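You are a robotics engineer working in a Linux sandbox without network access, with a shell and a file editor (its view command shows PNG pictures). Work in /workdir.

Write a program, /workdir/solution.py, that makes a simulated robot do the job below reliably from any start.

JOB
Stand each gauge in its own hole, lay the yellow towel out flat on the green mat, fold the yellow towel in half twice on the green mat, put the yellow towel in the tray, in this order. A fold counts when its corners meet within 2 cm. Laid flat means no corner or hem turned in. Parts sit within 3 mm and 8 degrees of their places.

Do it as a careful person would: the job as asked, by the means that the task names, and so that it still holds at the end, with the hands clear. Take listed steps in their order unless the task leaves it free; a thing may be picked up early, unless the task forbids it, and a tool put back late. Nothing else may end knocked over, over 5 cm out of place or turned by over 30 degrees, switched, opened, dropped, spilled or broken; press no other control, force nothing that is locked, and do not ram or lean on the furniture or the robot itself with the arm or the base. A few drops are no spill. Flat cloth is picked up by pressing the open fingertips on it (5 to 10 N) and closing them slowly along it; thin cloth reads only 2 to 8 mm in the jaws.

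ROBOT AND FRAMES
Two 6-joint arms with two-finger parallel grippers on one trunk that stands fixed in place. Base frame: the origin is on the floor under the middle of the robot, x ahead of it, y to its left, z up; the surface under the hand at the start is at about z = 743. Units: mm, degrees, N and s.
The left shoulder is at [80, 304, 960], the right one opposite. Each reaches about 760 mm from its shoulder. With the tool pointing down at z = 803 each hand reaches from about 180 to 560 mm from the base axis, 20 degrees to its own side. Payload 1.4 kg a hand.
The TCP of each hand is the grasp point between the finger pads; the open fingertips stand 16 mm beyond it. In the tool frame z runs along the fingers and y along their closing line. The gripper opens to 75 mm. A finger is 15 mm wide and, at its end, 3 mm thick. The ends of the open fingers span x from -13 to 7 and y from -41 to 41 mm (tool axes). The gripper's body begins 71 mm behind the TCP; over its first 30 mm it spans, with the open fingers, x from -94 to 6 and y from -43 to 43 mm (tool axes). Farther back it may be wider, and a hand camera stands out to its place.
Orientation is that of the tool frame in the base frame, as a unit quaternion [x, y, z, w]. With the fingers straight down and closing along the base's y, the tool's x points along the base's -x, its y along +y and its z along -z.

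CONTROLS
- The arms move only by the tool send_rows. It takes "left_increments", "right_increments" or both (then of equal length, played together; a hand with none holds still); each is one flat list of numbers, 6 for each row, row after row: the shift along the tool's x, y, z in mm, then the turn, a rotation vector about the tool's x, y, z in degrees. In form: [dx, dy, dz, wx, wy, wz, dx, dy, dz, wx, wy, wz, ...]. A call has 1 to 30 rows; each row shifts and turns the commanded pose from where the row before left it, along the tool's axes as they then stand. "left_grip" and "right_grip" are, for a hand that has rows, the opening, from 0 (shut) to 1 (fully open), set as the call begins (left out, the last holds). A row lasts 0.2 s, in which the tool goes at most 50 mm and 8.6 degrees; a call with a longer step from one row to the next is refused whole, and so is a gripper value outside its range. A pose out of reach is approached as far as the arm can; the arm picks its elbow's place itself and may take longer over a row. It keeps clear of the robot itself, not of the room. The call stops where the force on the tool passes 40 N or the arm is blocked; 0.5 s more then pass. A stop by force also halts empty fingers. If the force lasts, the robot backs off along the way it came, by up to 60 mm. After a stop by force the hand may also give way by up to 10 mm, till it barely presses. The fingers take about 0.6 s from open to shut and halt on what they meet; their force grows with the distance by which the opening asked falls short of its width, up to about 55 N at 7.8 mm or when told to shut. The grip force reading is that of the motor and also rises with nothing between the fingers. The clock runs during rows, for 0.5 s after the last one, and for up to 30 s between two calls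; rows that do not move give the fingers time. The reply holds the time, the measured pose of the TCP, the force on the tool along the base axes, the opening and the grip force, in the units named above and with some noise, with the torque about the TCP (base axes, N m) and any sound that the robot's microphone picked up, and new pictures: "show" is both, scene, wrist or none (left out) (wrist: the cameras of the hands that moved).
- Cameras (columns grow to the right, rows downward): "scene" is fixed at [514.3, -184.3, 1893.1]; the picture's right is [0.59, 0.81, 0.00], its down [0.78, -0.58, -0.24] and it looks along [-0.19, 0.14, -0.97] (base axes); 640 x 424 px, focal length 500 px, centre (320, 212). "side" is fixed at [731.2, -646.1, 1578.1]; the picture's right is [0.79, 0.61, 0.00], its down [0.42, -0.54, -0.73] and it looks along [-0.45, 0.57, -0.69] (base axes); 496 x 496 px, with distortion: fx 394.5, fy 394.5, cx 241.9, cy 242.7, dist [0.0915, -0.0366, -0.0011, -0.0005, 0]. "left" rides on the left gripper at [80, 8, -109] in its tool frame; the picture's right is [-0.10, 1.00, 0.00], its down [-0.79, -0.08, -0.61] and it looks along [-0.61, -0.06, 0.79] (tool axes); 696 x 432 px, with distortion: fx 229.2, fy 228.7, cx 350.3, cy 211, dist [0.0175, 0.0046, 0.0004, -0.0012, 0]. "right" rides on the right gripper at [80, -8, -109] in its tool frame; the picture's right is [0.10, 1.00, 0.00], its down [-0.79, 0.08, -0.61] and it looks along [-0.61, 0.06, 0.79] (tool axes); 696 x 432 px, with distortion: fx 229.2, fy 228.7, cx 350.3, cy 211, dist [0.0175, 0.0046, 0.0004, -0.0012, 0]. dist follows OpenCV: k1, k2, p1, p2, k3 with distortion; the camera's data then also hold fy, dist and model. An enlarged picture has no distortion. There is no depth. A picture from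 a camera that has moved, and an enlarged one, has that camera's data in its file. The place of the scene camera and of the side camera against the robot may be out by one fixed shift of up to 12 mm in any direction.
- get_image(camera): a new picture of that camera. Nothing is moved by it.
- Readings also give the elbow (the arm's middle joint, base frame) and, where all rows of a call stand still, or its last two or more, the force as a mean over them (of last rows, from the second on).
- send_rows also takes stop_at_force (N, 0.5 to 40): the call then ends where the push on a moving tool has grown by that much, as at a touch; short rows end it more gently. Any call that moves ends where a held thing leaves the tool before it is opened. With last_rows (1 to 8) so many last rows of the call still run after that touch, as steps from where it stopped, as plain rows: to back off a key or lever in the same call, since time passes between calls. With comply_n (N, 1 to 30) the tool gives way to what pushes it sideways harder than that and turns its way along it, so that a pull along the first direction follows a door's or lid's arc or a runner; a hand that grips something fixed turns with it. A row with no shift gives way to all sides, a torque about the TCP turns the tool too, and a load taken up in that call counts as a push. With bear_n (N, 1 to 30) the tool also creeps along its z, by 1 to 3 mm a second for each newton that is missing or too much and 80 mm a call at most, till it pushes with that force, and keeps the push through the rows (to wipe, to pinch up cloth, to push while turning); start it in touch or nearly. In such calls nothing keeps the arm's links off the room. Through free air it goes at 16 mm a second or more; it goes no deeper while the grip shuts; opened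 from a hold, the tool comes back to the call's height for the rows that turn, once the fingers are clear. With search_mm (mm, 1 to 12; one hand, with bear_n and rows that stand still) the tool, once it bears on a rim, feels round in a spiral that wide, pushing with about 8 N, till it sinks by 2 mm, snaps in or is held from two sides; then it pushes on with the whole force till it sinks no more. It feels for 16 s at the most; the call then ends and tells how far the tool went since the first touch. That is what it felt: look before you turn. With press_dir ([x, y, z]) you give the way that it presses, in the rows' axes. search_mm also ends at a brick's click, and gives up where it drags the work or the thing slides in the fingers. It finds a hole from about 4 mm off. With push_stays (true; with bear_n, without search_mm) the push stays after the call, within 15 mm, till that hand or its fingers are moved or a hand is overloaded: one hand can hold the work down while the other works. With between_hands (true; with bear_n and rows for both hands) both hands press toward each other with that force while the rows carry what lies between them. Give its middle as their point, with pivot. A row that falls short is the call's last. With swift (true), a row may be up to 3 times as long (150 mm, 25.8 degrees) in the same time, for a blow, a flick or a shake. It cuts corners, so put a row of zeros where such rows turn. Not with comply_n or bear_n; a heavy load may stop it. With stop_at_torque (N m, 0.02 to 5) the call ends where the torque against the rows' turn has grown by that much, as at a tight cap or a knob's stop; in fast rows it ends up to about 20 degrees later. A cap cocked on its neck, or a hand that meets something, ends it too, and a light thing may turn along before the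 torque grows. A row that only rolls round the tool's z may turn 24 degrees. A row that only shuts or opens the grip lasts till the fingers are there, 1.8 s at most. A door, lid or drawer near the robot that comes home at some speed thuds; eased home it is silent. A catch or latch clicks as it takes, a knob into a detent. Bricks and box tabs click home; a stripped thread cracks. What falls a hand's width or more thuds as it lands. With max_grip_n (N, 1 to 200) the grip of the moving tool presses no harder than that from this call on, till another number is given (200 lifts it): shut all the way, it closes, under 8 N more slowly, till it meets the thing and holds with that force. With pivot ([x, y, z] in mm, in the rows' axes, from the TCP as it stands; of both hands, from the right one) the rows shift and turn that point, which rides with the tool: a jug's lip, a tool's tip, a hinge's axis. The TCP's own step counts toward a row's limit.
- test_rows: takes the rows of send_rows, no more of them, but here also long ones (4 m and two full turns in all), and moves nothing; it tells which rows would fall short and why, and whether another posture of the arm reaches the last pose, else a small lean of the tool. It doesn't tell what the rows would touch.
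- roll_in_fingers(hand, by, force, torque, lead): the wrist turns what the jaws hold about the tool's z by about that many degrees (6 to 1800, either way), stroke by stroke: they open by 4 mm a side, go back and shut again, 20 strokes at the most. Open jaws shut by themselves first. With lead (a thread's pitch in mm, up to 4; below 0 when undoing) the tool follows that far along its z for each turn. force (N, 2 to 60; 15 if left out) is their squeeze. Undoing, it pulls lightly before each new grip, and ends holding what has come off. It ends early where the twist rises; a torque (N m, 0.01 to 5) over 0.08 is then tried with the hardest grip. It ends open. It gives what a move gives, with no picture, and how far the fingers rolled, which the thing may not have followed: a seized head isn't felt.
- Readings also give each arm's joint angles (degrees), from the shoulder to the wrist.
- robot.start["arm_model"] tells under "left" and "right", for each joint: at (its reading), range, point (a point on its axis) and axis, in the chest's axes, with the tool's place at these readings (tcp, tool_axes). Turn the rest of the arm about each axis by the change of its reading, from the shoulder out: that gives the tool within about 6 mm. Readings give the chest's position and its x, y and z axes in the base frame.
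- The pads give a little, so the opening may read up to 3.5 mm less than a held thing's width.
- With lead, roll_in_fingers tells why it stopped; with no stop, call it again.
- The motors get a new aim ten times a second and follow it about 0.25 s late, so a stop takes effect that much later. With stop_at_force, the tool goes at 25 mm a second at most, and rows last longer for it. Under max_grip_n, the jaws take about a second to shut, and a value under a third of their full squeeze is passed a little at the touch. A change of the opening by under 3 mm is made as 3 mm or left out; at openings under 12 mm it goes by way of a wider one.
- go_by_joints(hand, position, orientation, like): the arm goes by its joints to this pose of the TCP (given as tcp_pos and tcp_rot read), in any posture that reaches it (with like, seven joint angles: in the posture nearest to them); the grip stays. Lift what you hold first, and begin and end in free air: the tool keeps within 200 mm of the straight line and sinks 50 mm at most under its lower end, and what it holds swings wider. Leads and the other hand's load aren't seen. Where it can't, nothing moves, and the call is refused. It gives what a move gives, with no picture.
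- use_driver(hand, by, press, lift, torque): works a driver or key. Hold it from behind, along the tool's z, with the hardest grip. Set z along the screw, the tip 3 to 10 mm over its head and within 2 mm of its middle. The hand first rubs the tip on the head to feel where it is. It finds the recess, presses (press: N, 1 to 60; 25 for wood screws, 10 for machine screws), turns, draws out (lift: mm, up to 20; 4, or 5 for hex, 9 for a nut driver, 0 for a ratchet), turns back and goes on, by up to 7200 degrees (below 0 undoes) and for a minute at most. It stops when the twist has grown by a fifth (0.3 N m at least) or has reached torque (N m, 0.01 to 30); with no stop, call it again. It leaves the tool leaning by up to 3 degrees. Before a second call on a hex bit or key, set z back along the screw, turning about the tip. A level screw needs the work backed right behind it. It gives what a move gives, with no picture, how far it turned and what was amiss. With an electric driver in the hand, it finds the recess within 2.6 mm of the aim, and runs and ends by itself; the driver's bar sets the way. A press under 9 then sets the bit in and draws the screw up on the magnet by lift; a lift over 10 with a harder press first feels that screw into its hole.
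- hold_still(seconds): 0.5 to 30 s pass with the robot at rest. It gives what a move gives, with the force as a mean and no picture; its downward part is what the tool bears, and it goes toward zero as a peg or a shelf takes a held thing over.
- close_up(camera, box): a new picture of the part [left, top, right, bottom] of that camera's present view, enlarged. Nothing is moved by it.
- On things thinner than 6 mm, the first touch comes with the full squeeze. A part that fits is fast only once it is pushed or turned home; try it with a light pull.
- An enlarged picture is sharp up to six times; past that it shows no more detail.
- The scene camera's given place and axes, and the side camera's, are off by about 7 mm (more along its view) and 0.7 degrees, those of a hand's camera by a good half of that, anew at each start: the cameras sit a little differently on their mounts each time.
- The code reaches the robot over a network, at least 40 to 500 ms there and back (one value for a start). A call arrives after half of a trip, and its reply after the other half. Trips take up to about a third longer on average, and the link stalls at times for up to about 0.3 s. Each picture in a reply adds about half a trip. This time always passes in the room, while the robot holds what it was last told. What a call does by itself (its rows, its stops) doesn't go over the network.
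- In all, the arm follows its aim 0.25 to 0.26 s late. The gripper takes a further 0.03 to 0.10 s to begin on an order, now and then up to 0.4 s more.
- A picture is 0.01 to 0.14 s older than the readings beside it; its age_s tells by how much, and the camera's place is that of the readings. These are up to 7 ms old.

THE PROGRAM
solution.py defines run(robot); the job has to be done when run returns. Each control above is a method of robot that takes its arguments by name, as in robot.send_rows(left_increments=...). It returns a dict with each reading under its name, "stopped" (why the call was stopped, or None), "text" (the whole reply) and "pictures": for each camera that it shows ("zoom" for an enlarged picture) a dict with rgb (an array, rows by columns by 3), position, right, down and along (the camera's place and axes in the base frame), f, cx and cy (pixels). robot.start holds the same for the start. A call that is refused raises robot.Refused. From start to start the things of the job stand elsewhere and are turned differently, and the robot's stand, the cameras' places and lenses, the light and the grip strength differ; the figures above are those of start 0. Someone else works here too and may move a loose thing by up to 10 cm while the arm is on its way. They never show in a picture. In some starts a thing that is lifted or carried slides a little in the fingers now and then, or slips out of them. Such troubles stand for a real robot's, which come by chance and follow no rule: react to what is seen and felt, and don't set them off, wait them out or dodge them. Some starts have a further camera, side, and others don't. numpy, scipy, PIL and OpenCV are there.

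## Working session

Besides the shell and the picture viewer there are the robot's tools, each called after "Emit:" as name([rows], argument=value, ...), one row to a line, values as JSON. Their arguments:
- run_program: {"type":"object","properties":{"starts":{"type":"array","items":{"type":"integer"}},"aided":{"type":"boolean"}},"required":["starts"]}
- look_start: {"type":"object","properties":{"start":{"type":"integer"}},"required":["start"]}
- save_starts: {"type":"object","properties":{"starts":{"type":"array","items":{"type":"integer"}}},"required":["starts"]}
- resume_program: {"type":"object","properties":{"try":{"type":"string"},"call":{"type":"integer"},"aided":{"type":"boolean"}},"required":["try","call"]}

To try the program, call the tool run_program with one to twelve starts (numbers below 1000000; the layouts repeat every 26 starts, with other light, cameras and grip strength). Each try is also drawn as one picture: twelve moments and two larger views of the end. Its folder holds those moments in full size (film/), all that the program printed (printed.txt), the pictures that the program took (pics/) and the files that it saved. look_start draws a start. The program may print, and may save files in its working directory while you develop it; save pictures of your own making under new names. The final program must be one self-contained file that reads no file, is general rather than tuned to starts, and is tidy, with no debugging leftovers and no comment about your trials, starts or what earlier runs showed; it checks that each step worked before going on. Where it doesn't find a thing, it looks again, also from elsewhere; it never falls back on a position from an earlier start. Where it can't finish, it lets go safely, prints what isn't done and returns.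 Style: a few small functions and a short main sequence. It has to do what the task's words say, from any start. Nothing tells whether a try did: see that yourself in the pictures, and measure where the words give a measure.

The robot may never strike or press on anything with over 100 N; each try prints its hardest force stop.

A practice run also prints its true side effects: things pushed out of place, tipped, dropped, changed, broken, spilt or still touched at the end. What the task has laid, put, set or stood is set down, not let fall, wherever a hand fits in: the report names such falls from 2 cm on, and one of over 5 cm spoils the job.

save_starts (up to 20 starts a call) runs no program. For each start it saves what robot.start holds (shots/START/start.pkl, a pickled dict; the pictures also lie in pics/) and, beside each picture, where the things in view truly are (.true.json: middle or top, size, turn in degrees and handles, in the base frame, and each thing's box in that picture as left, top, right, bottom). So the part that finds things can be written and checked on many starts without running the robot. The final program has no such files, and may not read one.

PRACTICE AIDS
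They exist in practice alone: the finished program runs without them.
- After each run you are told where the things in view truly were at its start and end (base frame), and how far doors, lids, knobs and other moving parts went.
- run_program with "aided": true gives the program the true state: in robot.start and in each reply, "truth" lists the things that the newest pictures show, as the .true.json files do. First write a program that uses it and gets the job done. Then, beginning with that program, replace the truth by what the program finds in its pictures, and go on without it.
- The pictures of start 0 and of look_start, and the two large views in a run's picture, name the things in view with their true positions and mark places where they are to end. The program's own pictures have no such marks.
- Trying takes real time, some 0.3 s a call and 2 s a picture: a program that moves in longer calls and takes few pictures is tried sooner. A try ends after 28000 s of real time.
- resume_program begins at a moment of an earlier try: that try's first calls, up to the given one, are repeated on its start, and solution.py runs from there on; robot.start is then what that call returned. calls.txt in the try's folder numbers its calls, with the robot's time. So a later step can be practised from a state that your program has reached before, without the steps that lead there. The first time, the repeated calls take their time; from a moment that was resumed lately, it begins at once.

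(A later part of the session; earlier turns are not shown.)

```bash
cd /workdir && cat src/a_core.py src/c_plan.py
```

```text
from itertools import permutations, product

import cv2
import numpy as np
from scipy import ndimage
from scipy.optimize import least_squares, linear_sum_assignment
from scipy.spatial.transform import Rotation

TABLE_Z, MAT_Z, MAT_HALF = 740.0, 743.0, 260.0
UP = np.array([0.0, 0.0, 1.0])


class Failed(Exception):
    """A step could not be done."""


# ---------------------------------------------------------------- geometry

def rot(x=0.0, y=0.0, z=0.0):
    return cv2.Rodrigues(np.radians([x, y, z]).astype(float))[0]


def rotvec(R):
    """Rotation vector in degrees, exact for tiny turns too."""
    v = np.array([R[2, 1] - R[1, 2], R[0, 2] - R[2, 0], R[1, 0] - R[0, 1]]) / 2
    if np.trace(R) > 2.99:
        return np.degrees(v * (1 + v @ v / 6))
    return np.degrees(cv2.Rodrigues(R)[0].ravel())


def frame(p=(0, 0, 0), R=None):
    T = np.eye(4)
    T[:3, 3] = p
    T[:3, :3] = np.eye(3) if R is None else R
    return T


def twist(x):
    return frame(x[:3], rot(*x[3:6]))


def flat(x, y, yaw, z=0.0):
    return frame((x, y, z), rot(z=yaw))


def inv(T):
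    return frame(-T[:3, :3].T @ T[:3, 3], T[:3, :3].T)


def apply(T, points):
    return np.asarray(points, float) @ T[:3, :3].T + T[:3, 3]


def shifted(T, by):
    return frame(T[:3, 3] + by, T[:3, :3])


def blend(A, B, t):
    turn = rot(*(t * rotvec(A[:3, :3].T @ B[:3, :3])))
    return frame(A[:3, 3] + t * (B[:3, 3] - A[:3, 3]), A[:3, :3] @ turn)


def unit(v):
    return v / (np.linalg.norm(v, axis=-1, keepdims=True) + 1e-12)


def dist(a, b):
    return np.linalg.norm(np.subtract(a, b), axis=-1)


def heading(v):
    return np.degrees(np.arctan2(v[1], v[0]))


def toward(angle):
    return np.array([np.cos(np.radians(angle)), np.sin(np.radians(angle))])


def wrap(angle):
    return (angle + 180) % 360 - 180


def tool(p, yaw=0.0, tilt=0.0):
    """Tool pose with level jaws, the fingers leaning by tilt from straight down toward yaw."""
    return frame(p, rot(z=yaw) @ rot(y=-tilt) @ np.diag([-1.0, 1.0, -1.0]))


# ---------------------------------------------------------------- cameras

class View:
    """A picture with the pose of its camera."""

    def __init__(self, pic):
        self.rgb = pic["rgb"]
        u, _, vt = np.linalg.svd(np.array([pic["right"], pic["down"], pic["along"]]).T)
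        self.pose = self.read = frame(pic["position"], u @ vt)
        self.f = pic["f"]
        self.K = np.array([[self.f, 0, pic["cx"]], [0, pic.get("fy", self.f), pic["cy"]], [0, 0, 1.0]])
        self.dist = np.array(pic.get("dist", np.zeros(5)), float)

    @property
    def eye(self):
        return self.pose[:3, 3]

    def pixels(self, points, pose=None):
        p = apply(inv(self.pose if pose is None else pose), points)
        x, y = p[..., 0] / np.maximum(p[..., 2], 1), p[..., 1] / np.maximum(p[..., 2], 1)
        k1, k2, p1, p2, k3 = self.dist
        r = np.minimum(x * x + y * y, 6.0)
        g = 1 + r * (k1 + r * (k2 + r * k3))
        u, v = x * g + 2 * p1 * x * y + p2 * (r + 2 * x * x), y * g + p1 * (r + 2 * y * y) + 2 * p2 * x * y
        return np.stack([self.f * u + self.K[0, 2] - 0.5, self.K[1, 1] * v + self.K[1, 2] - 0.5], -1)

    def rays(self, pixels):
        """Unit rays in the camera's own axes."""
        n = cv2.undistortPoints(np.asarray(pixels, float).reshape(-1, 1, 2) + 0.5, self.K, self.dist).reshape(-1, 2)
        return unit(np.c_[n, np.ones(len(n))])

    def on_level(self, pixels, z):
        d = self.rays(pixels) @ self.pose[:3, :3].T
        return self.eye + d * ((z - self.eye[2]) / np.minimum(d[:, 2], -1e-3))[:, None]

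    def shows(self, pixels, margin=0):
        size = np.array(self.rgb.shape[1::-1])
        return ((pixels >= margin) & (pixels <= size - 1 - margin)).all(-1)

    def from_above(self, image, centre, half, z, step):
        """The image laid onto a level plane: columns along x, rows along y."""
        g = np.arange(-half, half, step)
        x, y = np.meshgrid(g + centre[0], g + centre[1])
        m = self.pixels(np.dstack([x, y, np.full_like(x, z)])).astype(np.float32)
        return cv2.remap(image, m[..., 0], m[..., 1], cv2.INTER_LINEAR)


def sample(image, pixels):
    return ndimage.map_coordinates(image, [pixels[..., 1], pixels[..., 0]], order=1, mode="nearest")


class Colours:
    """Masks of the things' colours in a picture."""

    def __init__(self, rgb, blur=0.8):
        r, g, b = cv2.GaussianBlur(rgb.astype(np.float32), (0, 0), blur).transpose(2, 0, 1)
        self.light = (r + g + b) / 3
        total = r + g + b + 15
        self.greenness, self.warmth = (g - (r + b) / 2) / total, (r - b) / total
        self.redness, self.yellowness = (r - g) / total, (g - b) / total
        self.green = (self.greenness > 0.04) & (self.redness < -0.04)
        self.red = (self.redness > 0.22) & (self.yellowness < 0.08)
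        self.yellow = (self.yellowness > 0.15) & (self.redness > 0)
        self.oak = (self.warmth > 0.06) & (self.yellowness > 0.015) & (self.redness > 0) & ~self.red & ~self.yellow


def blobs(mask, least):
    """The connected parts of a mask, the largest first."""
    _, labels, stats, _ = cv2.connectedComponentsWithStats(mask.astype(np.uint8))
    order = 1 + np.argsort(-stats[1:, cv2.CC_STAT_AREA])
    return [labels == i for i in order if stats[i, cv2.CC_STAT_AREA] >= least]


def outline(mask):
    contours, _ = cv2.findContours(mask.astype(np.uint8), cv2.RETR_EXTERNAL, cv2.CHAIN_APPROX_NONE)
    return max(contours, key=cv2.contourArea)[:, 0].astype(float)


def find_edges(field, pixels, normals, reach):
    """Where the field falls most steeply along each normal: the pixels, and by how much it falls."""
    s = np.arange(-reach - 1, reach + 1.01, 0.25)
    values = sample(field, pixels[:, None] + s[:, None] * normals[:, None])
    fall = values[:, :-8] - values[:, 8:]
    near = np.abs(np.arange(fall.shape[1]) - fall.argmax(1)[:, None]) < 7
    weight = np.clip(fall - 0.6 * fall.max(1, keepdims=True), 0, None) * near
    return pixels + normals * (weight @ s[4:-4] / (weight.sum(1) + 1e-9))[:, None], fall.max(1)


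# ---------------------------------------------------------------- arms

SHOULDER_OUT, UPPER_ARM, FOREARM, WRIST_DROP, ELBOW_STRAIGHT = 20.0, 264.0, 252.3, 74.0, 13.76
WRIST_IN_TOOL = np.array([-44.0, 0.0, -166.3])
JOINT_LOW = np.array([-140.0, -80.0, 29.0, -86.0, -86.0, -116.0])
JOINT_HIGH = np.array([140.0, 115.0, 170.0, 86.0, 86.0, 116.0])
PLAY = np.array([0.165, 0, 0, 0, 0, 0])  # degrees by which a joint trails its motor
SOFTNESS = np.array([0.72, 0.72, 0.72, 5.7, 5.7, 5.7])  # degrees for each N m
BEAM = (flat(50, 0, 0), (112, 432), 0, 885)
# Balls (x, y, z, radius) in the tool frame that cover the fingers, the gripper's body, the wrist and the camera.
HAND = np.array([(x, side * y, z, r) for side in (1, -1) for x, y, z, r in (
    (3, 14, 12, 5), (-9, 14, 12, 5), (-5, 16, -5, 11), (-10, 20, -35, 16), (-15, 30, -75, 22), (-65, 25, -90, 30))]
    + [(-44, 0, -130, 40), (-44, 0, -166, 45), (30, 4, -109, 10), (55, 6, -109, 8), (80, 8, -109, 17)], float)


def clearance(T, things, balls=HAND):
    """The least gap between the hand and the things, each an upright rounded box: (place, half size, radius, top)."""
    centres, gaps = apply(T, balls[:, :3]), []
    for place, half, radius, top in things:
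        out = np.linalg.norm(np.maximum(np.abs(apply(inv(place), centres)[:, :2]) - half, 0), axis=1) - radius
        gaps.append(np.hypot(np.maximum(out, 0), np.maximum(centres[:, 2] - top, 0)))
    return (np.array(gaps) - balls[:, 3]).min()


class Arm:
    """Kinematics of one arm. Its errors: six joint offsets, a shift of its base, and the seat of its camera."""

    def __init__(self, name, start):
        self.name = name
        self.side = 1 if name == "left" else -1
        points = np.add(start["arm_model"][name]["point"], start["chest position"])
        self.base = np.r_[points[0, :2], points[1, 2]]
        self.errors, self.command, self.held, self.load, self.sag = np.zeros(15), None, None, 0.0, np.zeros(6)
        self.usual, self.lately, self.run, self.q = np.zeros((2, 6)), np.zeros((2, 6)), np.zeros(6), np.zeros(6)
        self.read(start)
        self.mount = inv(self.forward(self.motors)) @ View(start["pictures"][name]).read

    def read(self, reply):
        turn = Rotation.from_quat(reply[self.name + "_tcp_rot"]).as_matrix()
        self.follow(frame(reply[self.name + "_tcp_pos"], turn))
        self.width, self.angles = reply[self.name + "_width"], list(reply[self.name + "_joint angles"])

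    def follow(self, T):
        """Takes in the tool's pose as the motors tell it."""
        self.motors = self.solve(T)
        self.q = np.clip(self.q, self.motors - PLAY, self.motors + PLAY)

    def forward(self, q):
        a, b, c = np.radians([q[1], q[1] + q[2] - ELBOW_STRAIGHT, q[1] + q[2] + q[3] - 180])
        out = SHOULDER_OUT + UPPER_ARM * np.sin(a) + FOREARM * np.sin(b) - WRIST_DROP * np.sin(c)
        up = UPPER_ARM * np.cos(a) + FOREARM * np.cos(b) - WRIST_DROP * np.cos(c)
        R = rot(z=q[0]) @ rot(y=np.degrees(c)) @ rot(x=q[4]) @ rot(z=q[5]) @ np.diag([-1.0, 1.0, -1.0])
        return frame(self.base + np.r_[out * toward(q[0]), up] - R @ WRIST_IN_TOOL, R)

    def solve(self, T):
        wrist = apply(T, WRIST_IN_TOOL) - self.base
        M = rot(z=-heading(wrist)) @ T[:3, :3] @ np.diag([-1.0, 1.0, -1.0])
        pitch = np.arctan2(M[0, 2], M[2, 2])
        out = np.hypot(*wrist[:2]) - SHOULDER_OUT + WRIST_DROP * np.sin(pitch)
        up = wrist[2] + WRIST_DROP * np.cos(pitch)
        cosine = (out ** 2 + up ** 2 - UPPER_ARM ** 2 - FOREARM ** 2) / (2 * UPPER_ARM * FOREARM)
        bend = np.arccos(np.clip(cosine, -1, 1))
        lift = np.arctan2(out, up) - np.arctan2(FOREARM * np.sin(bend), UPPER_ARM + FOREARM * np.cos(bend))
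        q = np.degrees([0, lift, bend, pitch - lift - bend, -np.arcsin(np.clip(M[1, 2], -1, 1)),
                        np.arctan2(M[1, 0], M[1, 1])])
        return q + [heading(wrist), 0, ELBOW_STRAIGHT - 100 * max(cosine - 1, 0), 180 - ELBOW_STRAIGHT, 0, 0]

    def true_pose(self, q, errors):
        return shifted(self.forward(q + errors[:6]), errors[6:9])

    def true_camera(self, q, errors):
        return self.true_pose(q, errors) @ self.mount @ twist(errors[9:])

    @property
    def pose(self):
        return self.true_pose(self.q, self.errors)

    @property
    def at(self):
        return self.pose[:3, 3]

    def joints(self, T):
        return self.solve(shifted(T, -self.errors[6:9])) - self.errors[:6]

    def margin(self, *poses):
        """Degrees left to the nearest joint limit."""
        q = np.array([self.joints(T) for T in poses])
        return min((q - JOINT_LOW).min(), (JOINT_HIGH - q).min())

    def upright(self, p, yaw, least=0):
        """The pose at p with the least tilt that the arm takes with ease."""
        poses = [tool(p, yaw, tilt) for tilt in range(least, 95, 5)]
        return max(poses, key=lambda T: min(self.margin(T), 4))

    def bearing(self, p):
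        return heading(np.subtract(p[:2], self.base[:2]))

    def lead(self, q, way):
        """Degrees by which each joint's aim has to lie ahead of it to move it that way (1 or -1)."""
        out = dist(apply(self.forward(q), WRIST_IN_TOOL)[:2], self.base[:2]) / 500
        friction = np.array([0.42, 0.1 + 1.8 * out, 0.95, 1.25, 1.15, 0.8])
        return way * (friction + PLAY) - [0, 0.25, 0.2, 0.15, 0, 0] + np.where(way > 0, *(self.usual + self.lately))

    def aims(self, path):
        """Joint aims that make the joints follow the path in spite of their friction and the load."""
        aims, last, lead = [self.command], self.q, np.clip(self.command - self.sag - self.q, -4, 4)
        for q in np.clip(path, JOINT_LOW, JOINT_HIGH):
            way, share = np.where(q > last, 1, -1), np.minimum(np.abs(q - last) / 0.1, 1)
            self.lately = self.lately * np.exp(-np.abs(q - last) / 3)
            self.run = np.where(way * self.run > 0, self.run, self.run * (1 - share)) + q - last
            lead = lead + share * (self.lead(q, way) - lead)
            levers = np.degrees([self.forward(q + turn)[2, 3] - self.forward(q)[2, 3] for turn in np.eye(6)]) / 1000
            self.sag = SOFTNESS * levers * self.load
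            aims.append(q + lead + self.sag)
            last = q
        self.command, self.q = aims[-1], last - self.run
        return aims

    def learn(self, before):
        """After a free move, the joints that moved show how much lead they take."""
        way = np.where(self.run > 0, 1, -1)
        more = np.clip(self.command - self.sag - self.q - self.lead(self.q, way), -0.8, 0.8)
        sure = ((np.abs(self.q - before) > 0.15) | (more * way > 0)) & (np.abs(self.run) > 0.1)
        sure = np.array([way > 0, way < 0]) & sure
        self.lately = self.lately + sure * more
        lasting = 0.15 * sure * self.lately
        self.usual, self.lately = self.usual + lasting, self.lately - lasting


def steps_between(A, B, mm, degrees):
    return max(dist(A[:3, 3], B[:3, 3]) / mm, np.linalg.norm(rotvec(A[:3, :3].T @ B[:3, :3])) / degrees)


def eased(path):
    """The path from its second point on, slowing down at the end."""
    return path[1:-1] + [path[-1] + share * (path[-2] - path[-1]) for share in (0.4, 0.1, 0)]


def row(A, B):
    step = inv(A) @ B
    return [float(v) for v in np.r_[step[:3, 3], rotvec(step[:3, :3])]]


class Rig:
    """The robot: two arms, their cameras and the fixed cameras."""

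    def __init__(self, robot):
        self.robot = robot
        self.left, self.right = self.arms = [Arm(name, robot.start) for name in ("left", "right")]
        self.plain = {name: View(pic) for name, pic in robot.start["pictures"].items()}
        self.fixed = {name: view.read for name, view in self.plain.items() if name in ("scene", "side")}
        self.mat, self.tray, self.block = None, None, None

    def call(self, control, **arguments):
        reply = getattr(self.robot, control)(**arguments)
        for arm in self.arms:
            arm.read(reply)
        return reply

    def camera(self, name):
        arm = self.left if name == "left" else self.right
        return self.fixed[name] if name in self.fixed else arm.true_camera(arm.q, arm.errors)

    def look(self, camera, around=None, margin=8):
        """A picture; with points given, enlarged to the part that shows them."""
        if around is None:
            view = View(self.robot.get_image(camera=camera)["pictures"][camera])
        else:
            pixels = self.plain[camera].pixels(around, self.camera(camera))
            size = np.array(self.plain[camera].rgb.shape[1::-1])
            middle = np.clip((pixels.min(0) + pixels.max(0)) / 2, 0, size)
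            half = np.maximum((pixels.max(0) - pixels.min(0)) / 2 + margin, size / 12)
            box = np.r_[np.maximum(middle - half, 0), np.minimum(middle + half, size)]
            view = View(self.robot.close_up(camera=camera, box=[int(v) for v in box])["pictures"]["zoom"])
        for arm in self.arms:
            if arm.name == camera:
                arm.follow(view.read @ inv(arm.mount))
                view.q = arm.q
        view.pose = self.camera(camera)
        return view

    def take_command(self, arm):
        """Aims the arm at where it stands, so that the pose which the rows start from is known."""
        T, arm.command = arm.forward(arm.q + arm.sag), arm.q + arm.sag
        try:
            self.call("go_by_joints", hand=arm.name, position=T[:3, 3].tolist(), like=arm.angles,
                      orientation=Rotation.from_matrix(T[:3, :3]).as_quat().tolist())
        except self.robot.Refused as e:
            DEBUG('refused', e)

    def play(self, paths, grips=None, rest=2, pressing=False, **options):
        """Runs joint paths of equal length, one point a row."""
        for arm in paths:
            if arm.command is None:
                self.take_command(arm)
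        if rest:
            paths = {arm: eased([arm.q] + path) for arm, path in paths.items()}
        before = {arm: arm.q for arm in paths}
        aims = {arm: arm.aims(path) for arm, path in paths.items()}
        rows = {arm: [] for arm in paths}
        for k in range(len(next(iter(paths.values())))):
            ends = {arm: (arm.forward(q[k]), arm.forward(q[k + 1])) for arm, q in aims.items()}
            n = 1 + int(max(steps_between(A, B, 49, 8.4) for A, B in ends.values()))
            for arm, (A, B) in ends.items():
                rows[arm] += [row(blend(A, B, i / n), blend(A, B, (i + 1) / n)) for i in range(n)]
        for arm in paths:
            rows[arm] += [[0.0] * 6] * rest
        for arm, width in (grips or {}).items():
            options[arm.name + "_grip"] = float(np.clip(width / 75, 0, 1))
        for k in range(0, len(next(iter(rows.values()))), 30):
            part = {arm.name + "_increments": sum(r[k:k + 30], []) for arm, r in rows.items()}
            stopped = self.call("send_rows", **part, **options)["stopped"]
            if stopped:
                for arm in paths:
                    arm.command = None
                raise Failed(stopped)
        for arm, path in paths.items():
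            DEBUG_MOVE(arm, paths[arm], rest, pressing)
        off = {arm: np.abs(arm.q - np.clip(path[-1], JOINT_LOW, JOINT_HIGH)).max() for arm, path in paths.items()}
        if max(off.values()) > 15:
            DEBUG('held back', off.values())
            for arm in paths:
                arm.command = None
            raise Failed("an arm was held back")
        for arm in paths if rest and not pressing else ():
            if off[arm] < 2.5:
                arm.learn(before[arm])
            else:
                OUT('astray', arm.name, paths[arm][-1], arm.q - paths[arm][-1])
                arm.command = None

    def move(self, routes, speed=200.0, wiggle=0.0, **options):
        """Takes each hand straight from pose to pose of its route, all in step, swaying sideways by wiggle mm."""
        paths, last = {arm: [] for arm in routes}, {arm: arm.pose for arm in routes}
        for k in range(len(next(iter(routes.values())))):
            n = 1 + int(max(steps_between(last[arm], r[k], speed / 5, speed / 28) for arm, r in routes.items()))
            for arm, route in routes.items():
                paths[arm] += [arm.joints(blend(last[arm], route[k], (i + 1) / n)) for i in range(n)]
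                last[arm] = route[k]
        for arm, path in paths.items():
            for k, q in enumerate(path[:-1]):
                q[0] += (-1) ** (k // 2) * np.degrees(wiggle / dist(arm.at[:2], arm.base[:2]))
        self.play(paths, **options)

    def swing(self, goals, degrees=7.0, **options):
        """Takes the hands to their goals by turning each joint evenly, without dipping or nearing the robot's beam."""
        turns = {arm: arm.joints(T) - arm.q for arm, T in goals.items()}
        shares = np.linspace(0, 1, 2 + int(np.abs(list(turns.values())).max() / degrees))[1:]
        paths = {arm: [] for arm in goals}
        for arm, goal in goals.items():
            gap = min(30, clearance(arm.pose, [BEAM]), clearance(goal, [BEAM]))
            for t in shares:
                T = arm.true_pose(arm.q + t * turns[arm], arm.errors)
                dip = (1 - t) * arm.at[2] + t * goal[2, 3] - T[2, 3]
                lifts = [shifted(T, (max(dip, 0) + lift) * UP) for lift in range(0, 100, 10)]
                paths[arm].append(arm.joints(next((T for T in lifts if clearance(T, [BEAM]) > gap - 1), lifts[-1])))
        self.play(paths, **options)

    def settle(self, goals, within=1.5, tries=3):
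        """Takes out what is left of the hands' errors after a move."""
        for _ in range(tries):
            off = {arm: [T] for arm, T in goals.items() if steps_between(arm.pose, T, within, within * 0.7) > 1}
            if off:
                self.move(off, 60, rest=1)

    def grip(self, widths, rows=4, **options):
        """Sets the jaws while the hands stand still."""
        still = {arm.name + "_increments": [0.0] * 6 * rows for arm in widths}
        grips = {arm.name + "_grip": float(np.clip(w / 75, 0, 1)) for arm, w in widths.items() if w is not None}
        reply = self.call("send_rows", **still, **grips, **options)
        for arm in widths if reply["stopped"] else ():
            arm.command, arm.load, arm.sag = None, 0.0, np.zeros(6)
        return reply


# ---------------------------------------------------------------- the block and the gauges

HOLES = {40: (-48, 25), 36: (2, 25), 32: (50, 25), 28: (-58, -24), 24: (-17, -24), 20: (22, -24), 16: (59, -24)}
BLOCK_HALF, BLOCK_TOP, HOLE_DEPTH = np.array([80.0, 53.0]), 770.0, 18.0
GAUGE_HEIGHT, STEEL_HEIGHT, HANDLE_RADIUS, GRIP_HEIGHT = 62.0, 23.0, 7.5, 52.0
```

```bash
cd /workdir && cat src/g_see.py; cat src/z18.py src/z19.py src/z17.py; cat s2.py f2.py
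```

```text
# ---------------------------------------------------------------- seeing the towel and the tray

LONG, SHORT, CLOTH_Z = 396.0, 276.0, MAT_Z + 1
TRAY_HALF, TRAY_FLOOR, TRAY_RIM = np.array([133.5, 103.5]), 744.0, 770.0


def normal(v):
    return np.stack([-v[..., 1], v[..., 0]], -1)


def cross(a, b):
    return (normal(a) * b).sum(-1)


def angle_between(a, b):
    return np.degrees(np.arctan2(cross(a, b), (a * b).sum(-1)))


def level(points, z):
    return np.concatenate([points, np.full(np.shape(points)[:-1] + (1,), z)], -1)


def fit_line(points):
    """A point of the line that best fits the points, its direction from the first to the last, and their scatter."""
    middle = points.mean(0)
    along = np.linalg.svd(points - middle, full_matrices=False)[2][0]
    return middle, along * np.sign(along @ (points[-1] - points[0]) + 1e-9), cross(along, points - middle).std()


def crossing(a, b):
    return a[0] + a[1] * cross(b[0] - a[0], b[1]) / (cross(a[1], b[1]) + 1e-9)


def towel_mask(rgb):
    colours = Colours(rgb)
    warm = cv2.morphologyEx(np.uint8(colours.warmth > 0.1), cv2.MORPH_CLOSE, np.ones((7, 7), np.uint8))
    parts = blobs(warm & (colours.warmth > 0.02) & ~colours.red, 30)
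    best = max(parts, key=lambda part: colours.yellow[part].sum(), default=None)
    return best if best is not None and colours.yellow[best].mean() > 0.3 else None


class Corner:
    """A corner of the towel's outline, and how much it looks like one of the towel's own that lies flat."""

    def __init__(self, towel, index):
        self.index, rim = index, np.roll(towel.rim, -index, axis=0)
        lines = fit_line(rim[4:32]), fit_line(rim[-4:-32:-1])
        sides = [line[1] for line in lines]
        blunt = dist(crossing(*lines), rim[np.arange(-6, 7)]).min()
        self.at, self.inward = crossing(*lines) if blunt < 3 else rim[0], unit(sum(sides))
        near = [self.at + a * sides[0] + b * sides[1] for a in range(5, 50, 3) for b in range(5, 55 - a, 3)]
        shade, slope = towel.shading(np.array(near))
        flaws = abs(angle_between(*sides) - 90), blunt, max(line[2] for line in lines), shade.std(), slope.max()
        self.worth = 4 - np.minimum(np.multiply(flaws, (0.1, 0.5, 1.5, 10, 25)), 3).sum()


class Towel:
    """The towel's outline on the mat, anticlockwise in steps of a millimetre, with its shading and its corners."""

    def __init__(self, camera, view, mask):
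        self.camera, self.view, rim = camera, view, view.on_level(outline(mask), CLOTH_Z)[:, :2]
        rim = ndimage.gaussian_filter1d(rim, 1.5, axis=0, mode="wrap")
        area = cross(rim, np.roll(rim, -1, axis=0)).sum() / 2
        rim = rim[::int(np.sign(area))]
        length = np.r_[0, np.cumsum(dist(rim[1:], rim[:-1]))]
        self.rim = np.c_[[np.interp(np.arange(length[-1]), length, part) for part in rim.T]].T
        self.open = abs(area) / (LONG * SHORT)
        self.middle = view.on_level(np.argwhere(mask).mean(0)[::-1], CLOTH_Z)[0, :2]
        scale = view.f / dist(view.eye, level(self.middle, CLOTH_Z))
        self.shade = np.log(cv2.GaussianBlur(view.rgb[..., 0].astype(np.float32), (0, 0), 1.3 * scale) + 10)
        self.slope = np.hypot(*np.gradient(self.shade)) * scale
        bend = self.bend(14)
        peaks = np.flatnonzero((bend > 40) & (bend == ndimage.maximum_filter1d(bend, 31, mode="wrap")))
        self.corners = [Corner(self, index) for index in peaks]

    def bend(self, reach):
        return angle_between(self.rim - np.roll(self.rim, reach, axis=0), np.roll(self.rim, -reach, axis=0) - self.rim)

    def shading(self, points):
        pixels = self.view.pixels(level(points, CLOTH_Z))
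        return sample(self.shade, pixels), sample(self.slope, pixels)

    def edge(self, a, b):
        """The length of the outline from one corner on to another, and its sharpest bend between them."""
        length = (b.index - a.index) % len(self.rim)
        return length, np.abs(np.roll(self.bend(10), -a.index)[18:max(length - 18, 19)]).max()

    def reach(self, p, way):
        """How far it is that way from a point within the outline to the outline."""
        ahead, aside = (self.rim - p) @ way, cross(way, self.rim - p)
        met = ahead[(ahead > 0) & (np.abs(aside) < 8)]
        return np.median(met) if len(met) else 0.0

    def width(self, p, way):
        return self.reach(p, way) + self.reach(p, -way)

    def has_moved(self, rig):
        """Whether cloth now shows outside the outline. The arms may hide some of it."""
        view = rig.look(self.camera, level(self.rim, CLOTH_Z), 30)
        before = np.zeros(view.rgb.shape[:2], np.uint8)
        cv2.fillPoly(before, [np.int32(view.pixels(level(self.rim, CLOTH_Z)))], 1)
        scale = view.f / dist(view.eye, level(self.middle, CLOTH_Z))
        outside = ndimage.distance_transform_edt(before == 0) > 5 * scale
        return (Colours(view.rgb).yellow & outside).sum() > 300 * scale ** 2


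class Sheet:
    """The rectangle of a given size that best fits the towel's outline, and how far the outline falls short of it."""

    def __init__(self, towel, size):
        def outside(x):
            return (np.abs(apply(inv(flat(*x)), level(towel.rim[::3], 0))[:, :2]) - half).max(1)

        half, signs = np.divide(size, 2), np.array([(-1, -1), (1, -1), (1, 1), (-1, 1)])
        middle, sides, angle = cv2.minAreaRect(towel.rim.astype(np.float32))
        angle = (angle + 90 * ((sides[0] > sides[1]) != (size[0] > size[1])) + 90) % 180 - 90
        x = robust_fit(lambda x: outside(x) * np.where(outside(x) > 0, 2, 1), np.r_[middle, angle], (10, 4))
        self.middle, self.yaw, self.off, self.axes = x[:2], x[2], outside(x), rot(z=x[2])[:2, :2].T
        self.corners, self.outward = self.middle + signs * half @ self.axes, unit(signs @ self.axes)
        ends = (towel.rim @ self.outward.T).argmax(0)
        self.tips = towel.rim[ends]
        self.short = ((self.corners - self.tips) * self.outward).sum(1)
        rims = [np.roll(towel.rim, -end, axis=0) for end in ends]
        self.blunt = np.array([dist(crossing(fit_line(rim[22:70]), fit_line(rim[-22:-70:-1])), rim).min() for rim in rims])


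def see_towel(rig):
    """Parks the arms and looks at the towel."""
    rig.swing({arm: parked(arm) for arm in rig.arms})
    table = rectangle((MAT_HALF + 100, MAT_HALF + 260), MAT_Z) + np.r_[rig.mat[0], rig.mat[1] - 100, 0]
    for camera in list(rig.fixed) * 2:
        view = rig.look(camera, table)
        mask = towel_mask(view.rgb)
        if mask is not None:
            view = rig.look(camera, view.on_level(outline(mask), CLOTH_Z))
            mask = towel_mask(view.rgb)
        if mask is not None:
            towel = Towel(camera, view, mask)
            KEEP('towel', view); TRUE_TOWEL(towel)  #D
            return towel
    raise Failed("the towel was not found")


def find_tray(rig, view):
    """The likeliest pose of the tray, after the share of its rim that shows there as a thin bright line."""
    around, half, step = rig.mat[:2] + (-60, -400), 340, 2
    plan = view.from_above(np.log(Colours(view.rgb, 0.5).light + 10), around, half, TRAY_RIM, step)
    soft = cv2.GaussianBlur(plan, (0, 0), 1)
    ridge = np.clip((soft - cv2.morphologyEx(soft, cv2.MORPH_OPEN, np.ones((7, 7)))) / 0.1, 0, 1)
    options = []
    for yaw in range(-40, 41, 2):
        rim = np.zeros((181, 181), np.float32)
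        cv2.polylines(rim, [np.int32(apply(flat(0, 0, yaw), rectangle(TRAY_HALF, 0))[:, :2] / step + 90.5)], True, 1)
        _, share, _, at = cv2.minMaxLoc(cv2.filter2D(ridge, -1, rim / rim.sum(), borderType=cv2.BORDER_CONSTANT))
        options.append((share, flat(*(around - half + np.multiply(at, step)), yaw)))
    return max(options, key=first)


def see_tray(rig):
    """Looks for the tray with one camera after another. If the arm hides it, its last pose is kept."""
    for camera in list(rig.fixed) + ["right"]:
        view = rig.look(camera)
        share, tray = find_tray(rig, view)
        KEEP('tray', view); OUT('tray', camera, share, tray[:2, 3], heading(tray[:, 0]), TRUE_TRAY(tray))  #D
        if share > 0.35:
            rig.tray = tray
            break
    if rig.tray is None:
        raise Failed("the tray was not found")
    return rig.tray


def first(option):
    return option[0]

def POP():
    L = open('/workdir/queue.txt').read().splitlines(); open('/workdir/queue.txt', 'w').write('\n'.join(L[1:]))
    return eval(L[0])
def spatula(p, way, elevation, opening):
    T = carried(tip_pose(level(p, MAT_Z), heading(way) - 90, 0), way, 0, 0, elevation - 90)
    return T @ frame((0, opening / 2 + 3, 0))
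def main(robot):
    trials = POP(); rig = RIG(robot); rig.block = truth_block(); rig.tray = None
    see_tray(rig); arm = rig.right
    for elevation, speed, depth in trials:
        towel = see_towel(rig); sheet = Sheet(towel, (SHORT / 2, LONG / 2)); way = sheet.axes[1]
        edge = sheet.middle - towel.reach(sheet.middle, -way) * way
        T = spatula(edge - 8 * way, way, elevation, 36)
        OUT('SCOOP', elevation, speed, 'margin', arm.margin(T), 'edge', edge, TC().astype(int).tolist())
        hover(rig, None, {arm: T}, 36); press(rig, {arm: T}, 4.0); OUT(' at', apply(arm.pose, (3, -21, 16)))
        rig.move({arm: [carried(T, way, 8 + depth, -2)]}, speed, pressing=True)
        TRUTH(rig, 'pushed'); OUT(' at', apply(arm.pose, (3, -21, 16))); side_look(rig, tip(arm)[:2], 20, 70); tipview(rig, arm, 'hang', 50)
        arm.load = 0
        rig.move({arm: [carried(T, way, depth - 15, 2), carried(T, way, depth - 35, 40), carried(T, way, -10, 100, 30)]}, 100, rest=0)

def POP():
    L = open('/workdir/queue.txt').read().splitlines(); open('/workdir/queue.txt', 'w').write('\n'.join(L[1:]))
    return eval(L[0])
GAP = 30
def spatula(p, way, elevation, opening=GAP):
    T = carried(tip_pose(level(p, MAT_Z), heading(way) - 90 * np.sign(way[1]), 0), way, 0, 0, elevation - 90)
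    return T @ frame((0, np.sign(way[1]) * (opening / 2 + 3), 0))
def glide(rig, arm, T, speed=50):
    lag = np.zeros(3)
    for _ in range(3):
        rig.move({arm: [shifted(T, lag - 1.5 * UP)]}, speed, pressing=True, rest=1)
        left = (apply(T, TIP) - tip(arm)) * (1, 1, 0)
        if np.linalg.norm(left) < 3: break
        lag = lag + left
    OUT('  glide', left, lag, tip(arm)[2] - apply(T, TIP)[2])
def main(robot):
    trials = POP(); rig = RIG(robot); rig.block = truth_block(); rig.tray = None
    see_tray(rig); arm = rig.right
    for kind, elevation, force in trials:
        towel = see_towel(rig); sheet = Sheet(towel, (SHORT / 2, LONG)); out, way = sheet.axes
        p = sheet.middle - (LONG / 2 - 25) * way
        p = p + (towel.reach(p, out) - 66) * out
        edge = p - towel.reach(p, -way) * way
        spine = edge + 25 * way - towel.reach(edge + 25 * way, -out) * out - 25 * way
        if kind == 'a': route = [spatula(edge + d * way, way, elevation) for d in (-10, 25)]
        else:
            d = unit(way + out)
            route = [spatula(spine + 14 * way - 10 * out, d, elevation), spatula(spine + 26 * way + 18 * out, d, elevation), spatula(edge + 22 * way, way, elevation)]
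        C = TC(); ks = np.sort(np.argsort(dist(C[:, :2], p))[:2])
        OUT('SCOOP', kind, elevation, 'margin', arm.margin(*route), min(clearance(T, obstacles(rig)) for T in route), C[ks].astype(int).tolist())
        hover(rig, None, {arm: route[0]}, GAP); press(rig, {arm: route[0]}, force)
        for T in route[1:]: glide(rig, arm, T)
        rig.look('scene'); OUT(' pushed', TC()[ks].astype(int).tolist()); side_look(rig, tip(arm)[:2], 20, 70); tipview(rig, arm, 'hang', 50)
        arm.load = 0; U = spatula(edge + 23 * way, way, elevation, 0)
        rig.move({arm: [shifted(U, 3 * UP)]}, 40, grips={arm: 0}, max_grip_n=SQUEEZE, rest=4); w = arm.width
        rig.move({arm: [carried(U, way, 10, 100, 40)]}, 100); rig.look('scene'); OUT(' lifted', w, arm.width, TC()[ks].astype(int).tolist()); side_look(rig, tip(arm)[:2], 110, 70)
        rig.move({arm: [carried(U, way, 0, 40, 10), carried(U, way, -8, 20)]}, 100)
        rig.grip({arm: 20}, 2); rig.move({arm: [carried(U, way, -35, 30), carried(U, way, -40, 110, 30)]}, 100, rest=0)

def main(robot):
    rig = RIG(robot); rig.block = truth_block(); rig.tray = None
    see_tray(rig); towel = see_towel(rig); OUT('before', MEET())
    fold_second(rig, towel)
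    towel = see_towel(rig); is_folded(towel, (SHORT / 2, LONG / 2))
    put_in_tray(rig, towel)
    is_in_tray(rig, see_towel(rig))
from lib import *
use('a_core.py','dev.py')
from mont import mont
import glob
ims=[];lab=[]
sel=eval(sys.argv[1])
for n in sys.argv[2:]:
  for run in sorted(glob.glob('runs/%s_*'%n)):
    A=LOAD(run)
    for tag,k in sel:
        L=[l for l in A if l[0]==tag]; tag,t,th,T=L[min(k,len(L)-1)]
        ims.append([v for v in th if isinstance(v,View)][0].rgb[:,:,::-1]);lab.append('%s %s %s'%(run[5:],tag,th[0] if isinstance(th[0],str) else ''))
cv2.imwrite('v/a.png',mont(ims,len(sel) if len(sel)>2 else 4,360,lab))
import sys,re,glob
for n in sys.argv[1:]:
  for r in sorted(glob.glob('runs/%s_*'%n)):
    o=[]
    for l in open(r+'/out.txt'):
        l=re.sub(r'^\[[^]]*\] +','',l.strip())
        if l.startswith(('tray','sheet','TOWEL 0.5')): continue
        if l.startswith(('FOLDED','before {')):
            d=eval(l[l.index('{'):]); l=l[:l.index('{')].replace('(138.0, 198.0) ','')+'max %d xy %d'%(max(v[0] for v in d.values()),max((v[1][0]**2+v[1][1]**2)**.5 for v in d.values()))
        if l.startswith('TOWEL'): l='end '+l[l.index('[['):l.index(']]')+2]
        o.append(re.sub(r'\s+',' ',l).replace(', ',','))
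    print(r[5:],' | '.join(o))
```

```bash
cd /workdir && cat src/z16.py && sed -n '/^def fold_second/,/^def is_folded/p' src/h_hold_ctx10.txt && ls runs | sed -n '/^055/,$p' | tr '\n' ' ' && python3 f2.py 078 079 080 081 082 | cut -c1-1500
```

```text
def POP():
    L = open('/workdir/queue.txt').read().splitlines(); open('/workdir/queue.txt', 'w').write('\n'.join(L[1:]))
    return eval(L[0])
V = dict(base={}, roll=dict(roll=3, roll2=9), hard=dict(roll=6, roll2=6, force=12), wide=dict(opening=66), slow=dict(steps=3, roll=3, roll2=7), lowr=dict(roll=6, roll2=10, force=7), on=dict(beyond=-3, opening=44))
def trial(rig, arm, name):
    P = V[name]
    towel = see_towel(rig); sheet = Sheet(towel, (SHORT / 2, LONG))
    opening, beyond, side = P.get('opening', 50), P.get('beyond', 10), 62
    taken = opening - beyond
    out, way = sheet.axes; way = -arm.side * way
    p = sheet.middle - (LONG / 2 - 25) * way
    p = p + (towel.reach(p, out) - side) * out
    p = p - (towel.reach(p, -way) - taken) * way
    C = TC(); ks = np.argsort(dist(C[:, :2], p))[:2]; ks = ks[np.argsort(ks)]
    before = (C[ks, :2] - p) @ way, C[ks, 2]
    T = tip_pose(level(p, MAT_Z), heading(out), 0)
    U = carried(T, way, -opening / 2, 0, -P.get('roll', 3))
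    hover(rig, None, {arm: U}, opening); press(rig, {arm: U}, P.get('force', 7.0))
    n = P.get('steps', 1)
    for k in range(1, n + 1):
        t = k / n
        rig.move({arm: [carried(T, way, 6 - opening / 2 * (1 - t), -2, -(1 - t) * P.get('roll', 3) - t * P.get('roll2', 3))]}, 40, pressing=True, grips={arm: opening * (1 - t)}, max_grip_n=SQUEEZE, rest=5 if k == n else 1)
    arm.load = 0; w = arm.width; tipview(rig, arm, 'mid', 60)
    rig.move({arm: [shifted(T, 12 * UP), carried(T, way, 10, 100)]}, 100); rig.look('scene')
    OUT('TRIAL', arm.name, name, 'before', *before, 'w', w, arm.width, 'z', TC()[ks, 2])
    rig.move({arm: [carried(T, way, -40, 40, -10), carried(T, way, -65, 10, -30)]}, 100)
    rig.grip({arm: 30}, 2); rig.move({arm: [carried(T, way, -100, 20, -30), carried(T, way, -110, 90, 0)]}, 100, rest=0)
def main(robot):
    names = POP(); rig = RIG(robot); rig.block = truth_block(); rig.tray = None
    see_tray(rig)
    for k, name in enumerate(names):
        trial(rig, rig.arms[(k + 1) % 2], name)
def fold_second(rig, towel):
    """Folds end on end, so that the fold comes to lie toward the tray."""
    sheet = Sheet(towel, (SHORT / 2, LONG))
    fold(rig, towel, {rig.right: sheet.middle}, -sheet.axes[1], 60, sheet.middle[1] + 140)


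def is_folded(towel, size):
055_start5 056_start5 057_start8 058_start5 059_start8 060_start5 061_start8 062_start7 063_start5 064_start8 065_start7 066_start5 067_start8 068_start7 069_start5 070_start8 071_start7 072_start5 073_start8 074_start7 075_start5 076_start8 077_start7 078_start5 079_start8 080_start7 081_start11 082_start3 083_start5 084_start8 085_start7 086_start11 087_start3 088_start8 089_start8 090_start5 078_start5 PARAMS | before max 4 xy 4 | plan 3.25 20 -75.1 -50.1 | corner [-26.4 11. ] 27.27 [441.2 -64.5] | corner [ -5.2 -28. ] 0.06 [ 462.4 -103.5] | laid [[455,-298,763],[438,-151,774],[470,-98,744],[436,-66,754]] | w 3.1 [ 397. -154.5 754.9] | open [[455,-299,765],[444,-146,774],[470,-98,744],[436,-66,754]] | w 40.0 [ 398.9 -169.9 769.8] | end [[455,-299,765],[442,-132,766],[470,-98,744],[436,-66,754]] | FOLDED [33.3 4.1 20.5 31.3] max 67 xy 66
079_start8 PARAMS | before max 7 xy 7 | plan 3.55 15 -95.21 -50.21 | corner [ 9.7 -31.7] 1.88 [ 477.6 -127.4] | corner [1.1 2.9] 1.53 [ 478.6 -124.5] | laid [[480,-207,751],[458,-196,773],[475,-129,754],[472,-127,752]] | w 4.3 [ 417.8 -177.5 755.4] | open [[483,-201,751],[475,-186,753],[475,-129,754],[472,-127,751]] | w 40.3 [ 418.3 -191.3 766.8] | end [[481,-198,760],[474,-180,759],[475,-129,754],[472,-127,751]] | FOLDED [3. 0. 4.2 4.2] max 72 xy 71
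080_start7 PARAMS | before max 4 xy 4 | plan 2.56 35 5.6 50.6 | corner [ 6.2 -19.1] -2.71 [474.1 -13. ] | corner [10.4 -0.8] 6.59 [484.6 -13.8] | laid [[488,-93,773],[455,-55,747],[476,-21,753],[469,-15,753]] | w 2.8 [428.7 -76.4 760.3] | open [[494,-83,769],[454,-53,750],[476,-21,753],[469,-15,753]] | w 39.8 [427.5 -83.9 768.4] | end [[490,-91,775],[454,-53,748],[476,-21,753],[469,-15,753]] | FOLDED [ 0.3 2.2 -6.5 2.3] max 81 xy 78Traceback (most recent call last):
  File "/workdir/f2.py", line 5, in <module>
    for l in open(r+'/out.txt'):
             ~~~~^^^^^^^^^^^^^^
FileNotFoundError: [Errno 2] No such file or directory: 'runs/081_start11/out.txt'
```

```bash
cd /workdir && python3 f2.py 055 056 057 058 059 060 061 062 063 064 | cut -c1-700; cat src/z9.py | head -50
```

```text
055_start5 PARAMS pre=18,hard=1 | pinch right 5.1 [-0.3 -0.7] [5.4 2.8 3.6] tilt 25 | pre [[437,-203,744],[435,-202,746],[436,156,752],[431,159,754]] | w 5.1 [352.6 -17.8 746.6] | opened [[437,-203,744],[435,-202,746],[436,161,752],[431,165,754]] | w 59.8 [398. -18.9 763.9] | pinched [[432,-185,744],[431,-174,746],[436,161,752],[431,165,754]] | w 3.7 [401.5 -17.2 746.7] | hard 3.3 | up5 3.3 | hanging [[424,54,764],[414,63,782],[462,78,752],[447,37,744]] | tips [399.2 75.4 936.1] 3.3 | end [[405,21,744],[397,3,744],[460,37,751],[441,32,744]] | FOLDED [ 3.8 3.4 12.3 16.1] max 71 xy 71
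056_start5 PARAMS opening=34 | before max 4 xy 4 | plan 2.0 right [-0. -1.] -0.49 40 | touch [-1.3 -1.9 6.2] | closed 2.6 [-1.1 10.2 9. ] | pinched [[459,-204,744],[459,-197,746],[444,138,775],[440,151,772]] | w 2.6 [406.6 163.2 752. ] | apex [[459,-204,744],[459,-197,746],[450,-21,915],[443,-16,912]] | w 2.6 [406.2 -9.4 900.6] | laid [[459,-204,744],[459,-197,746],[450,-210,775],[441,-205,774]] | w 2.6 [ 405.6 -193. 755.5] | end [[459,-204,744],[461,-198,745],[455,-224,744],[456,-211,746]] | FOLDED [2.4 5.9 5.8 7.3] max 26 xy 26
057_start8 PARAMS opening=34 | before max 7 xy 7 | plan 3.0 right [ 0. -1.] 1.06 30 | astray right [ 58.1 79.3 22.7 62.7 -25.6 -56.5] [ 0.1 -0.4 3.1 -0.2 0. -0.1] | astray right [ 58.1 79.2 25.6 59.9 -25.6 -56.5] [ 0.1 -0.4 0.5 2.2 0. -0.2] | touch [-5.5 -5.9 5.8] | closed 0.0 [-4. 11.7 7.2] | pinched [[466,-225,744],[464,-217,746],[459,165,755],[457,167,751]] | w 0.0 [398.9 156.9 750.2] | apex [[466,-225,744],[464,-217,746],[460,164,754],[457,166,752]] | w 0.0 [406.8 -17.6 902.2] | laid [[466,-225,744],[464,-217,746],[460,164,754],[457,166,752]] | w 0.0 [ 409.5 -201.8 752.5] | FOLDED [ 0. 0.7 204. 202. ] max 7 xy 7
058_start5 PARAMS opening=34 | before max 4 xy 4 | plan 5.5 149.11 -0.49 5 | touch [-1. -0.6 -0.5] | closed 2.0 [ 3.3 -3.1 0.8] | pinched [[460,-216,744],[449,-218,745],[463,171,753],[460,174,753]] | w 2.0 [ 406.8 -198.2 743.8] | corner [ 7.2 20.6] 1 [473.2 -0.5] | apex [[481,-214,746],[439,-252,903],[473,3,744],[436,40,754]] | w 1.8 [ 403.4 -228.1 898.9] | corner [0.8 4.1] 1 [474. 3.7] | astray right [ 42.5 85.8 13.2 92.9 -21.2 -45.8] [ 0. -6.1 14.8 -7.6 -1.4 0.7] | laid [[546,-149,744],[428,-48,771],[473,4,744],[436,40,754]] | w 1.8 [410.7 -29.4 746.6] | end [[546,-138,744],[459,-9,758],[467,21,744],[434,51,754]] | FOLDED [-31. 94.9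 -19. -21.2] max 65 xy 65
059_start8 PARAMS opening=34 | before max 7 xy 7 | plan 5.5 156.17 1.05 5 | touch [-2.1 -0.4 -0.9] | closed 1.9 [ 5.3 -7.3 0.6] | pinched [[462,-224,744],[459,-203,764],[460,160,754],[456,164,753]] | w 1.9 [ 414.2 -209.5 743.6] | corner [-4.5 20.6] 1 [463.2 1.4] | apex [[450,-252,869],[455,-222,912],[459,-9,754],[455,-6,753]] | w 1.9 [ 409.1 -228.7 899.4] | corner [ 4.3 -2.2] 1 [467.5 -0.8] | laid [[453,-49,767],[456,-28,762],[460,-9,751],[456,-5,752]] | w 2.2 [406.3 -30.2 755.9] | end [[454,-35,749],[452,-14,761],[456,0,753],[455,1,751]] | FOLDED [2.4 0.1 5. 4.9] max 36 xy 36
060_start5 PARAMS opening=50,beyond=10 | before max 4 xy 4 | plan 6.0 101.11 -0.49 3 | touch [-1.4 -0.5 -0.6] | closed 3.3 [-0.2 4.7 0.4] | pinched [[438,-205,751],[439,-195,764],[463,169,753],[460,172,753]] | w 3.3 [ 403.4 -176.4 743.4] | corner [ -9.5 -16.6] 1 [456.7 -57.6] | apex [[448,-263,895],[450,-257,893],[454,-64,753],[451,-61,753]] | w 3.1 [ 403.2 -247.6 885.4] | corner [6. 2.2] 1 [462.7 -55.4] | laid [[435,-121,777],[449,-108,756],[453,-63,753],[450,-60,753]] | w 3.1 [400.3 -96. 756.6] | end [[459,-76,752],[457,-64,762],[454,-63,751],[452,-59,752]] | FOLDED [2.6 2.8 2.4 2.2] max 18 xy 18
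061_start8 PARAMS opening=50,beyond=10 | before max 7 xy 7 | plan 6.0 108.17 1.05 3 | touch [-0.4 -0.5 -1.2] | closed 9.3 [-1.2 -0.2 -0.4] | pinched [[457,-206,744],[456,-208,752],[459,163,755],[456,165,751]] | w 9.3 [ 407.5 -188.4 742.6] | corner [ 25.8 -28.2] 1 [492.3 -67.6] | apex [[463,-251,888],[462,-251,895],[489,-75,753],[483,-70,753]] | w 4.3 [ 409.2 -249.1 885.6] | corner [3.6 0.8] 1 [495.9 -66.8] | laid [[487,-115,758],[487,-112,764],[488,-75,755],[482,-69,753]] | w 4.3 [ 433.2 -108.8 754.3] | end [[493,-72,760],[490,-70,759],[488,-70,748],[484,-67,747]] | FOLDED [3.3 6.3 3.4 2.2] max 16 xy 10
062_start7 PARAMS opening=50,beyond=10 | before max 4 xy 4 | plan 6.0 116.97 2.3 3 | touch [-0.4 -0.5 0. ] | closed 7.6 [-2.3 -4. 0.8] | pinched [[456,-180,744],[447,-178,745],[458,198,755],[454,200,754]] | w 7.6 [ 410.1 -160.3 743.8] | corner [19.1 -1.5] 1 [485.5 0.9] | apex [[462,-218,894],[452,-210,883],[487,-10,753],[479,-3,753]] | w 2.9 [ 414.1 -207.1 885.9] | corner [2.9 3. ] 2 [488.4 3.9] | laid [[477,-52,770],[468,-47,755],[487,-10,753],[479,-3,753]] | w 3.1 [429.2 -41.5 758.8] | end [[495,-20,761],[467,-21,762],[485,-2,748],[482,1,747]] | FOLDED [ 2.3 8.7 -2.3 0.8] max 30 xy 28
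063_start5 PARAMS side=42 | before max 4 xy 4 | plan 6.0 3 | pinched [[456,-185,747],[447,-186,749],[463,169,753],[460,172,753]] | w 2.6 | corner [ 9. -11.4] 0.6 0.19 [474.1 -52.2] | apex [[445,-248,859],[448,-249,891],[475,-52,753],[470,-48,753]] | w 2.6 | corner [3.1 3.8] 0.49 0.23 [477.2 -48.3] | laid [[457,-113,754],[463,-85,757],[475,-52,753],[470,-48,753]] | w 2.6 | end [[477,-83,749],[470,-62,760],[474,-50,751],[472,-46,752]] | FOLDED [ 3. -0.2 4. 6.5] max 37 xy 37
064_start8 PARAMS side=42 | before max 7 xy 7 | plan 6.0 3 | pinched [[451,-210,754],[463,-189,757],[460,163,755],[457,165,751]] | w 5.6 | corner [ 33.6 -18.6] -1.65 0.18 [500.4 -57.5] | apex [[457,-263,891],[467,-247,898],[500,-61,754],[495,-56,752]] | w 5.0 | corner [2.4 1.7] -2.04 0.39 [502.8 -55.8] | laid [[488,-104,762],[497,-91,765],[497,-59,756],[494,-56,753]] | w 5.3 | end [[500,-38,769],[501,-39,759],[500,-56,746],[496,-53,745]] | FOLDED [3.2 5.1 8.1 7.4] max 29 xy 18

def drape(hang, back):
    """A path of the fingertips, as (ahead, up, lean), that lifts the cloth and trails it down over the mat."""
    start = back - hang - 45
    return [(0, 15, 0), (0, hang + 25, 0), (start, hang + 25, 0), (start + 20, hang - 3, 0), (start + 60, hang - 20, 0),
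            (back - hang / 2 + 15, hang / 2, LEAN / 2), (back, 10, LEAN)]

def fold(rig, towel, spots, way, opening, half, end):
    path = drape(half - opening / 2, end)
    poses = {}
    for arm, p in spots.items():
        worth, poses[arm] = max((reach_pose(rig, arm, p, heading(way) + turn, then=[(way, *s) for s in path[2::2]]) for turn in (90, -90)), key=first)
        OUT('plan', arm.name, worth, heading(-poses[arm][:, 0]))
    hover(rig, towel, poses, opening)
    pinch(rig, poses)
    TRUTH(rig, 'pinched'); OUT('tips', [tip(a) for a in poses])
    KEEP('mid', rig.look('scene', level(towel.rim, CLOTH_Z), 10))
    for a in poses: KEEP('mid', rig.look(a.name))
    if len(poses) == 2:
        poses = {arm: shifted(T, (0, TAUT * arm.side, 0)) for arm, T in poses.items()}
    rig.move({arm: [carried(T, way, *step) for step in path[:3]] for arm, T in poses.items()}, 80, rest=4)
    TRUTH(rig, 'hanging'); KEEP('mid', rig.look('side' if 'side' in rig.fixed else 'scene', np.array([np.r_[towel.middle + d, z] for d in ((-200, -200), (200, 200)) for z in (743, 950)])))
    rig.move({arm: [carried(T, way, *step) for step in path[3:]] for arm, T in poses.items()}, 70)
    TRUTH(rig, 'laid'); OUT('widths', [a.width for a in poses])
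    rig.grip(dict.fromkeys(poses, 24), 2)
    rig.move({arm: [carried(T, way, end + opening / 2 + ahead, 10 + up, LEAN / 2) for ahead, up in ((20, 0), (25, 60))]
              for arm, T in poses.items()}, 60, rest=0)

def fold_twice(rig, towel):
    sheet = Sheet(towel, (SHORT, LONG))
    spots = {arm: sheet.middle + arm.side * (LONG / 2 - INBOARD) * sheet.axes[1] for arm in rig.arms}
    fold(rig, towel, spots, -sheet.axes[0], OPENING, SHORT / 2, 340 * -1 + sheet.middle[0])
    towel = see_towel(rig)
    sheet = Sheet(towel, (SHORT / 2, LONG)); SHEET(sheet); OUT('FOLD1', MEET())
    fold(rig, towel, {rig.right: sheet.middle}, -sheet.axes[1], DEEP, LONG / 2, 100)
    towel = see_towel(rig)
    SHEET(Sheet(towel, (SHORT / 2, LONG / 2))); OUT('FOLD2', MEET())

LOW, LEAN, TAUT, INBOARD, DEEP, ASIDE = 12, 25, 2, 18, 60, 10
def main(robot):
    rig = RIG(robot); rig.things = [BEAM]
    tray = see_tray(rig); rig.things.append((tray, TRAY_HALF, 2, TRAY_RIM))
    towel = see_towel(rig)
    fold_twice(rig, towel)
```

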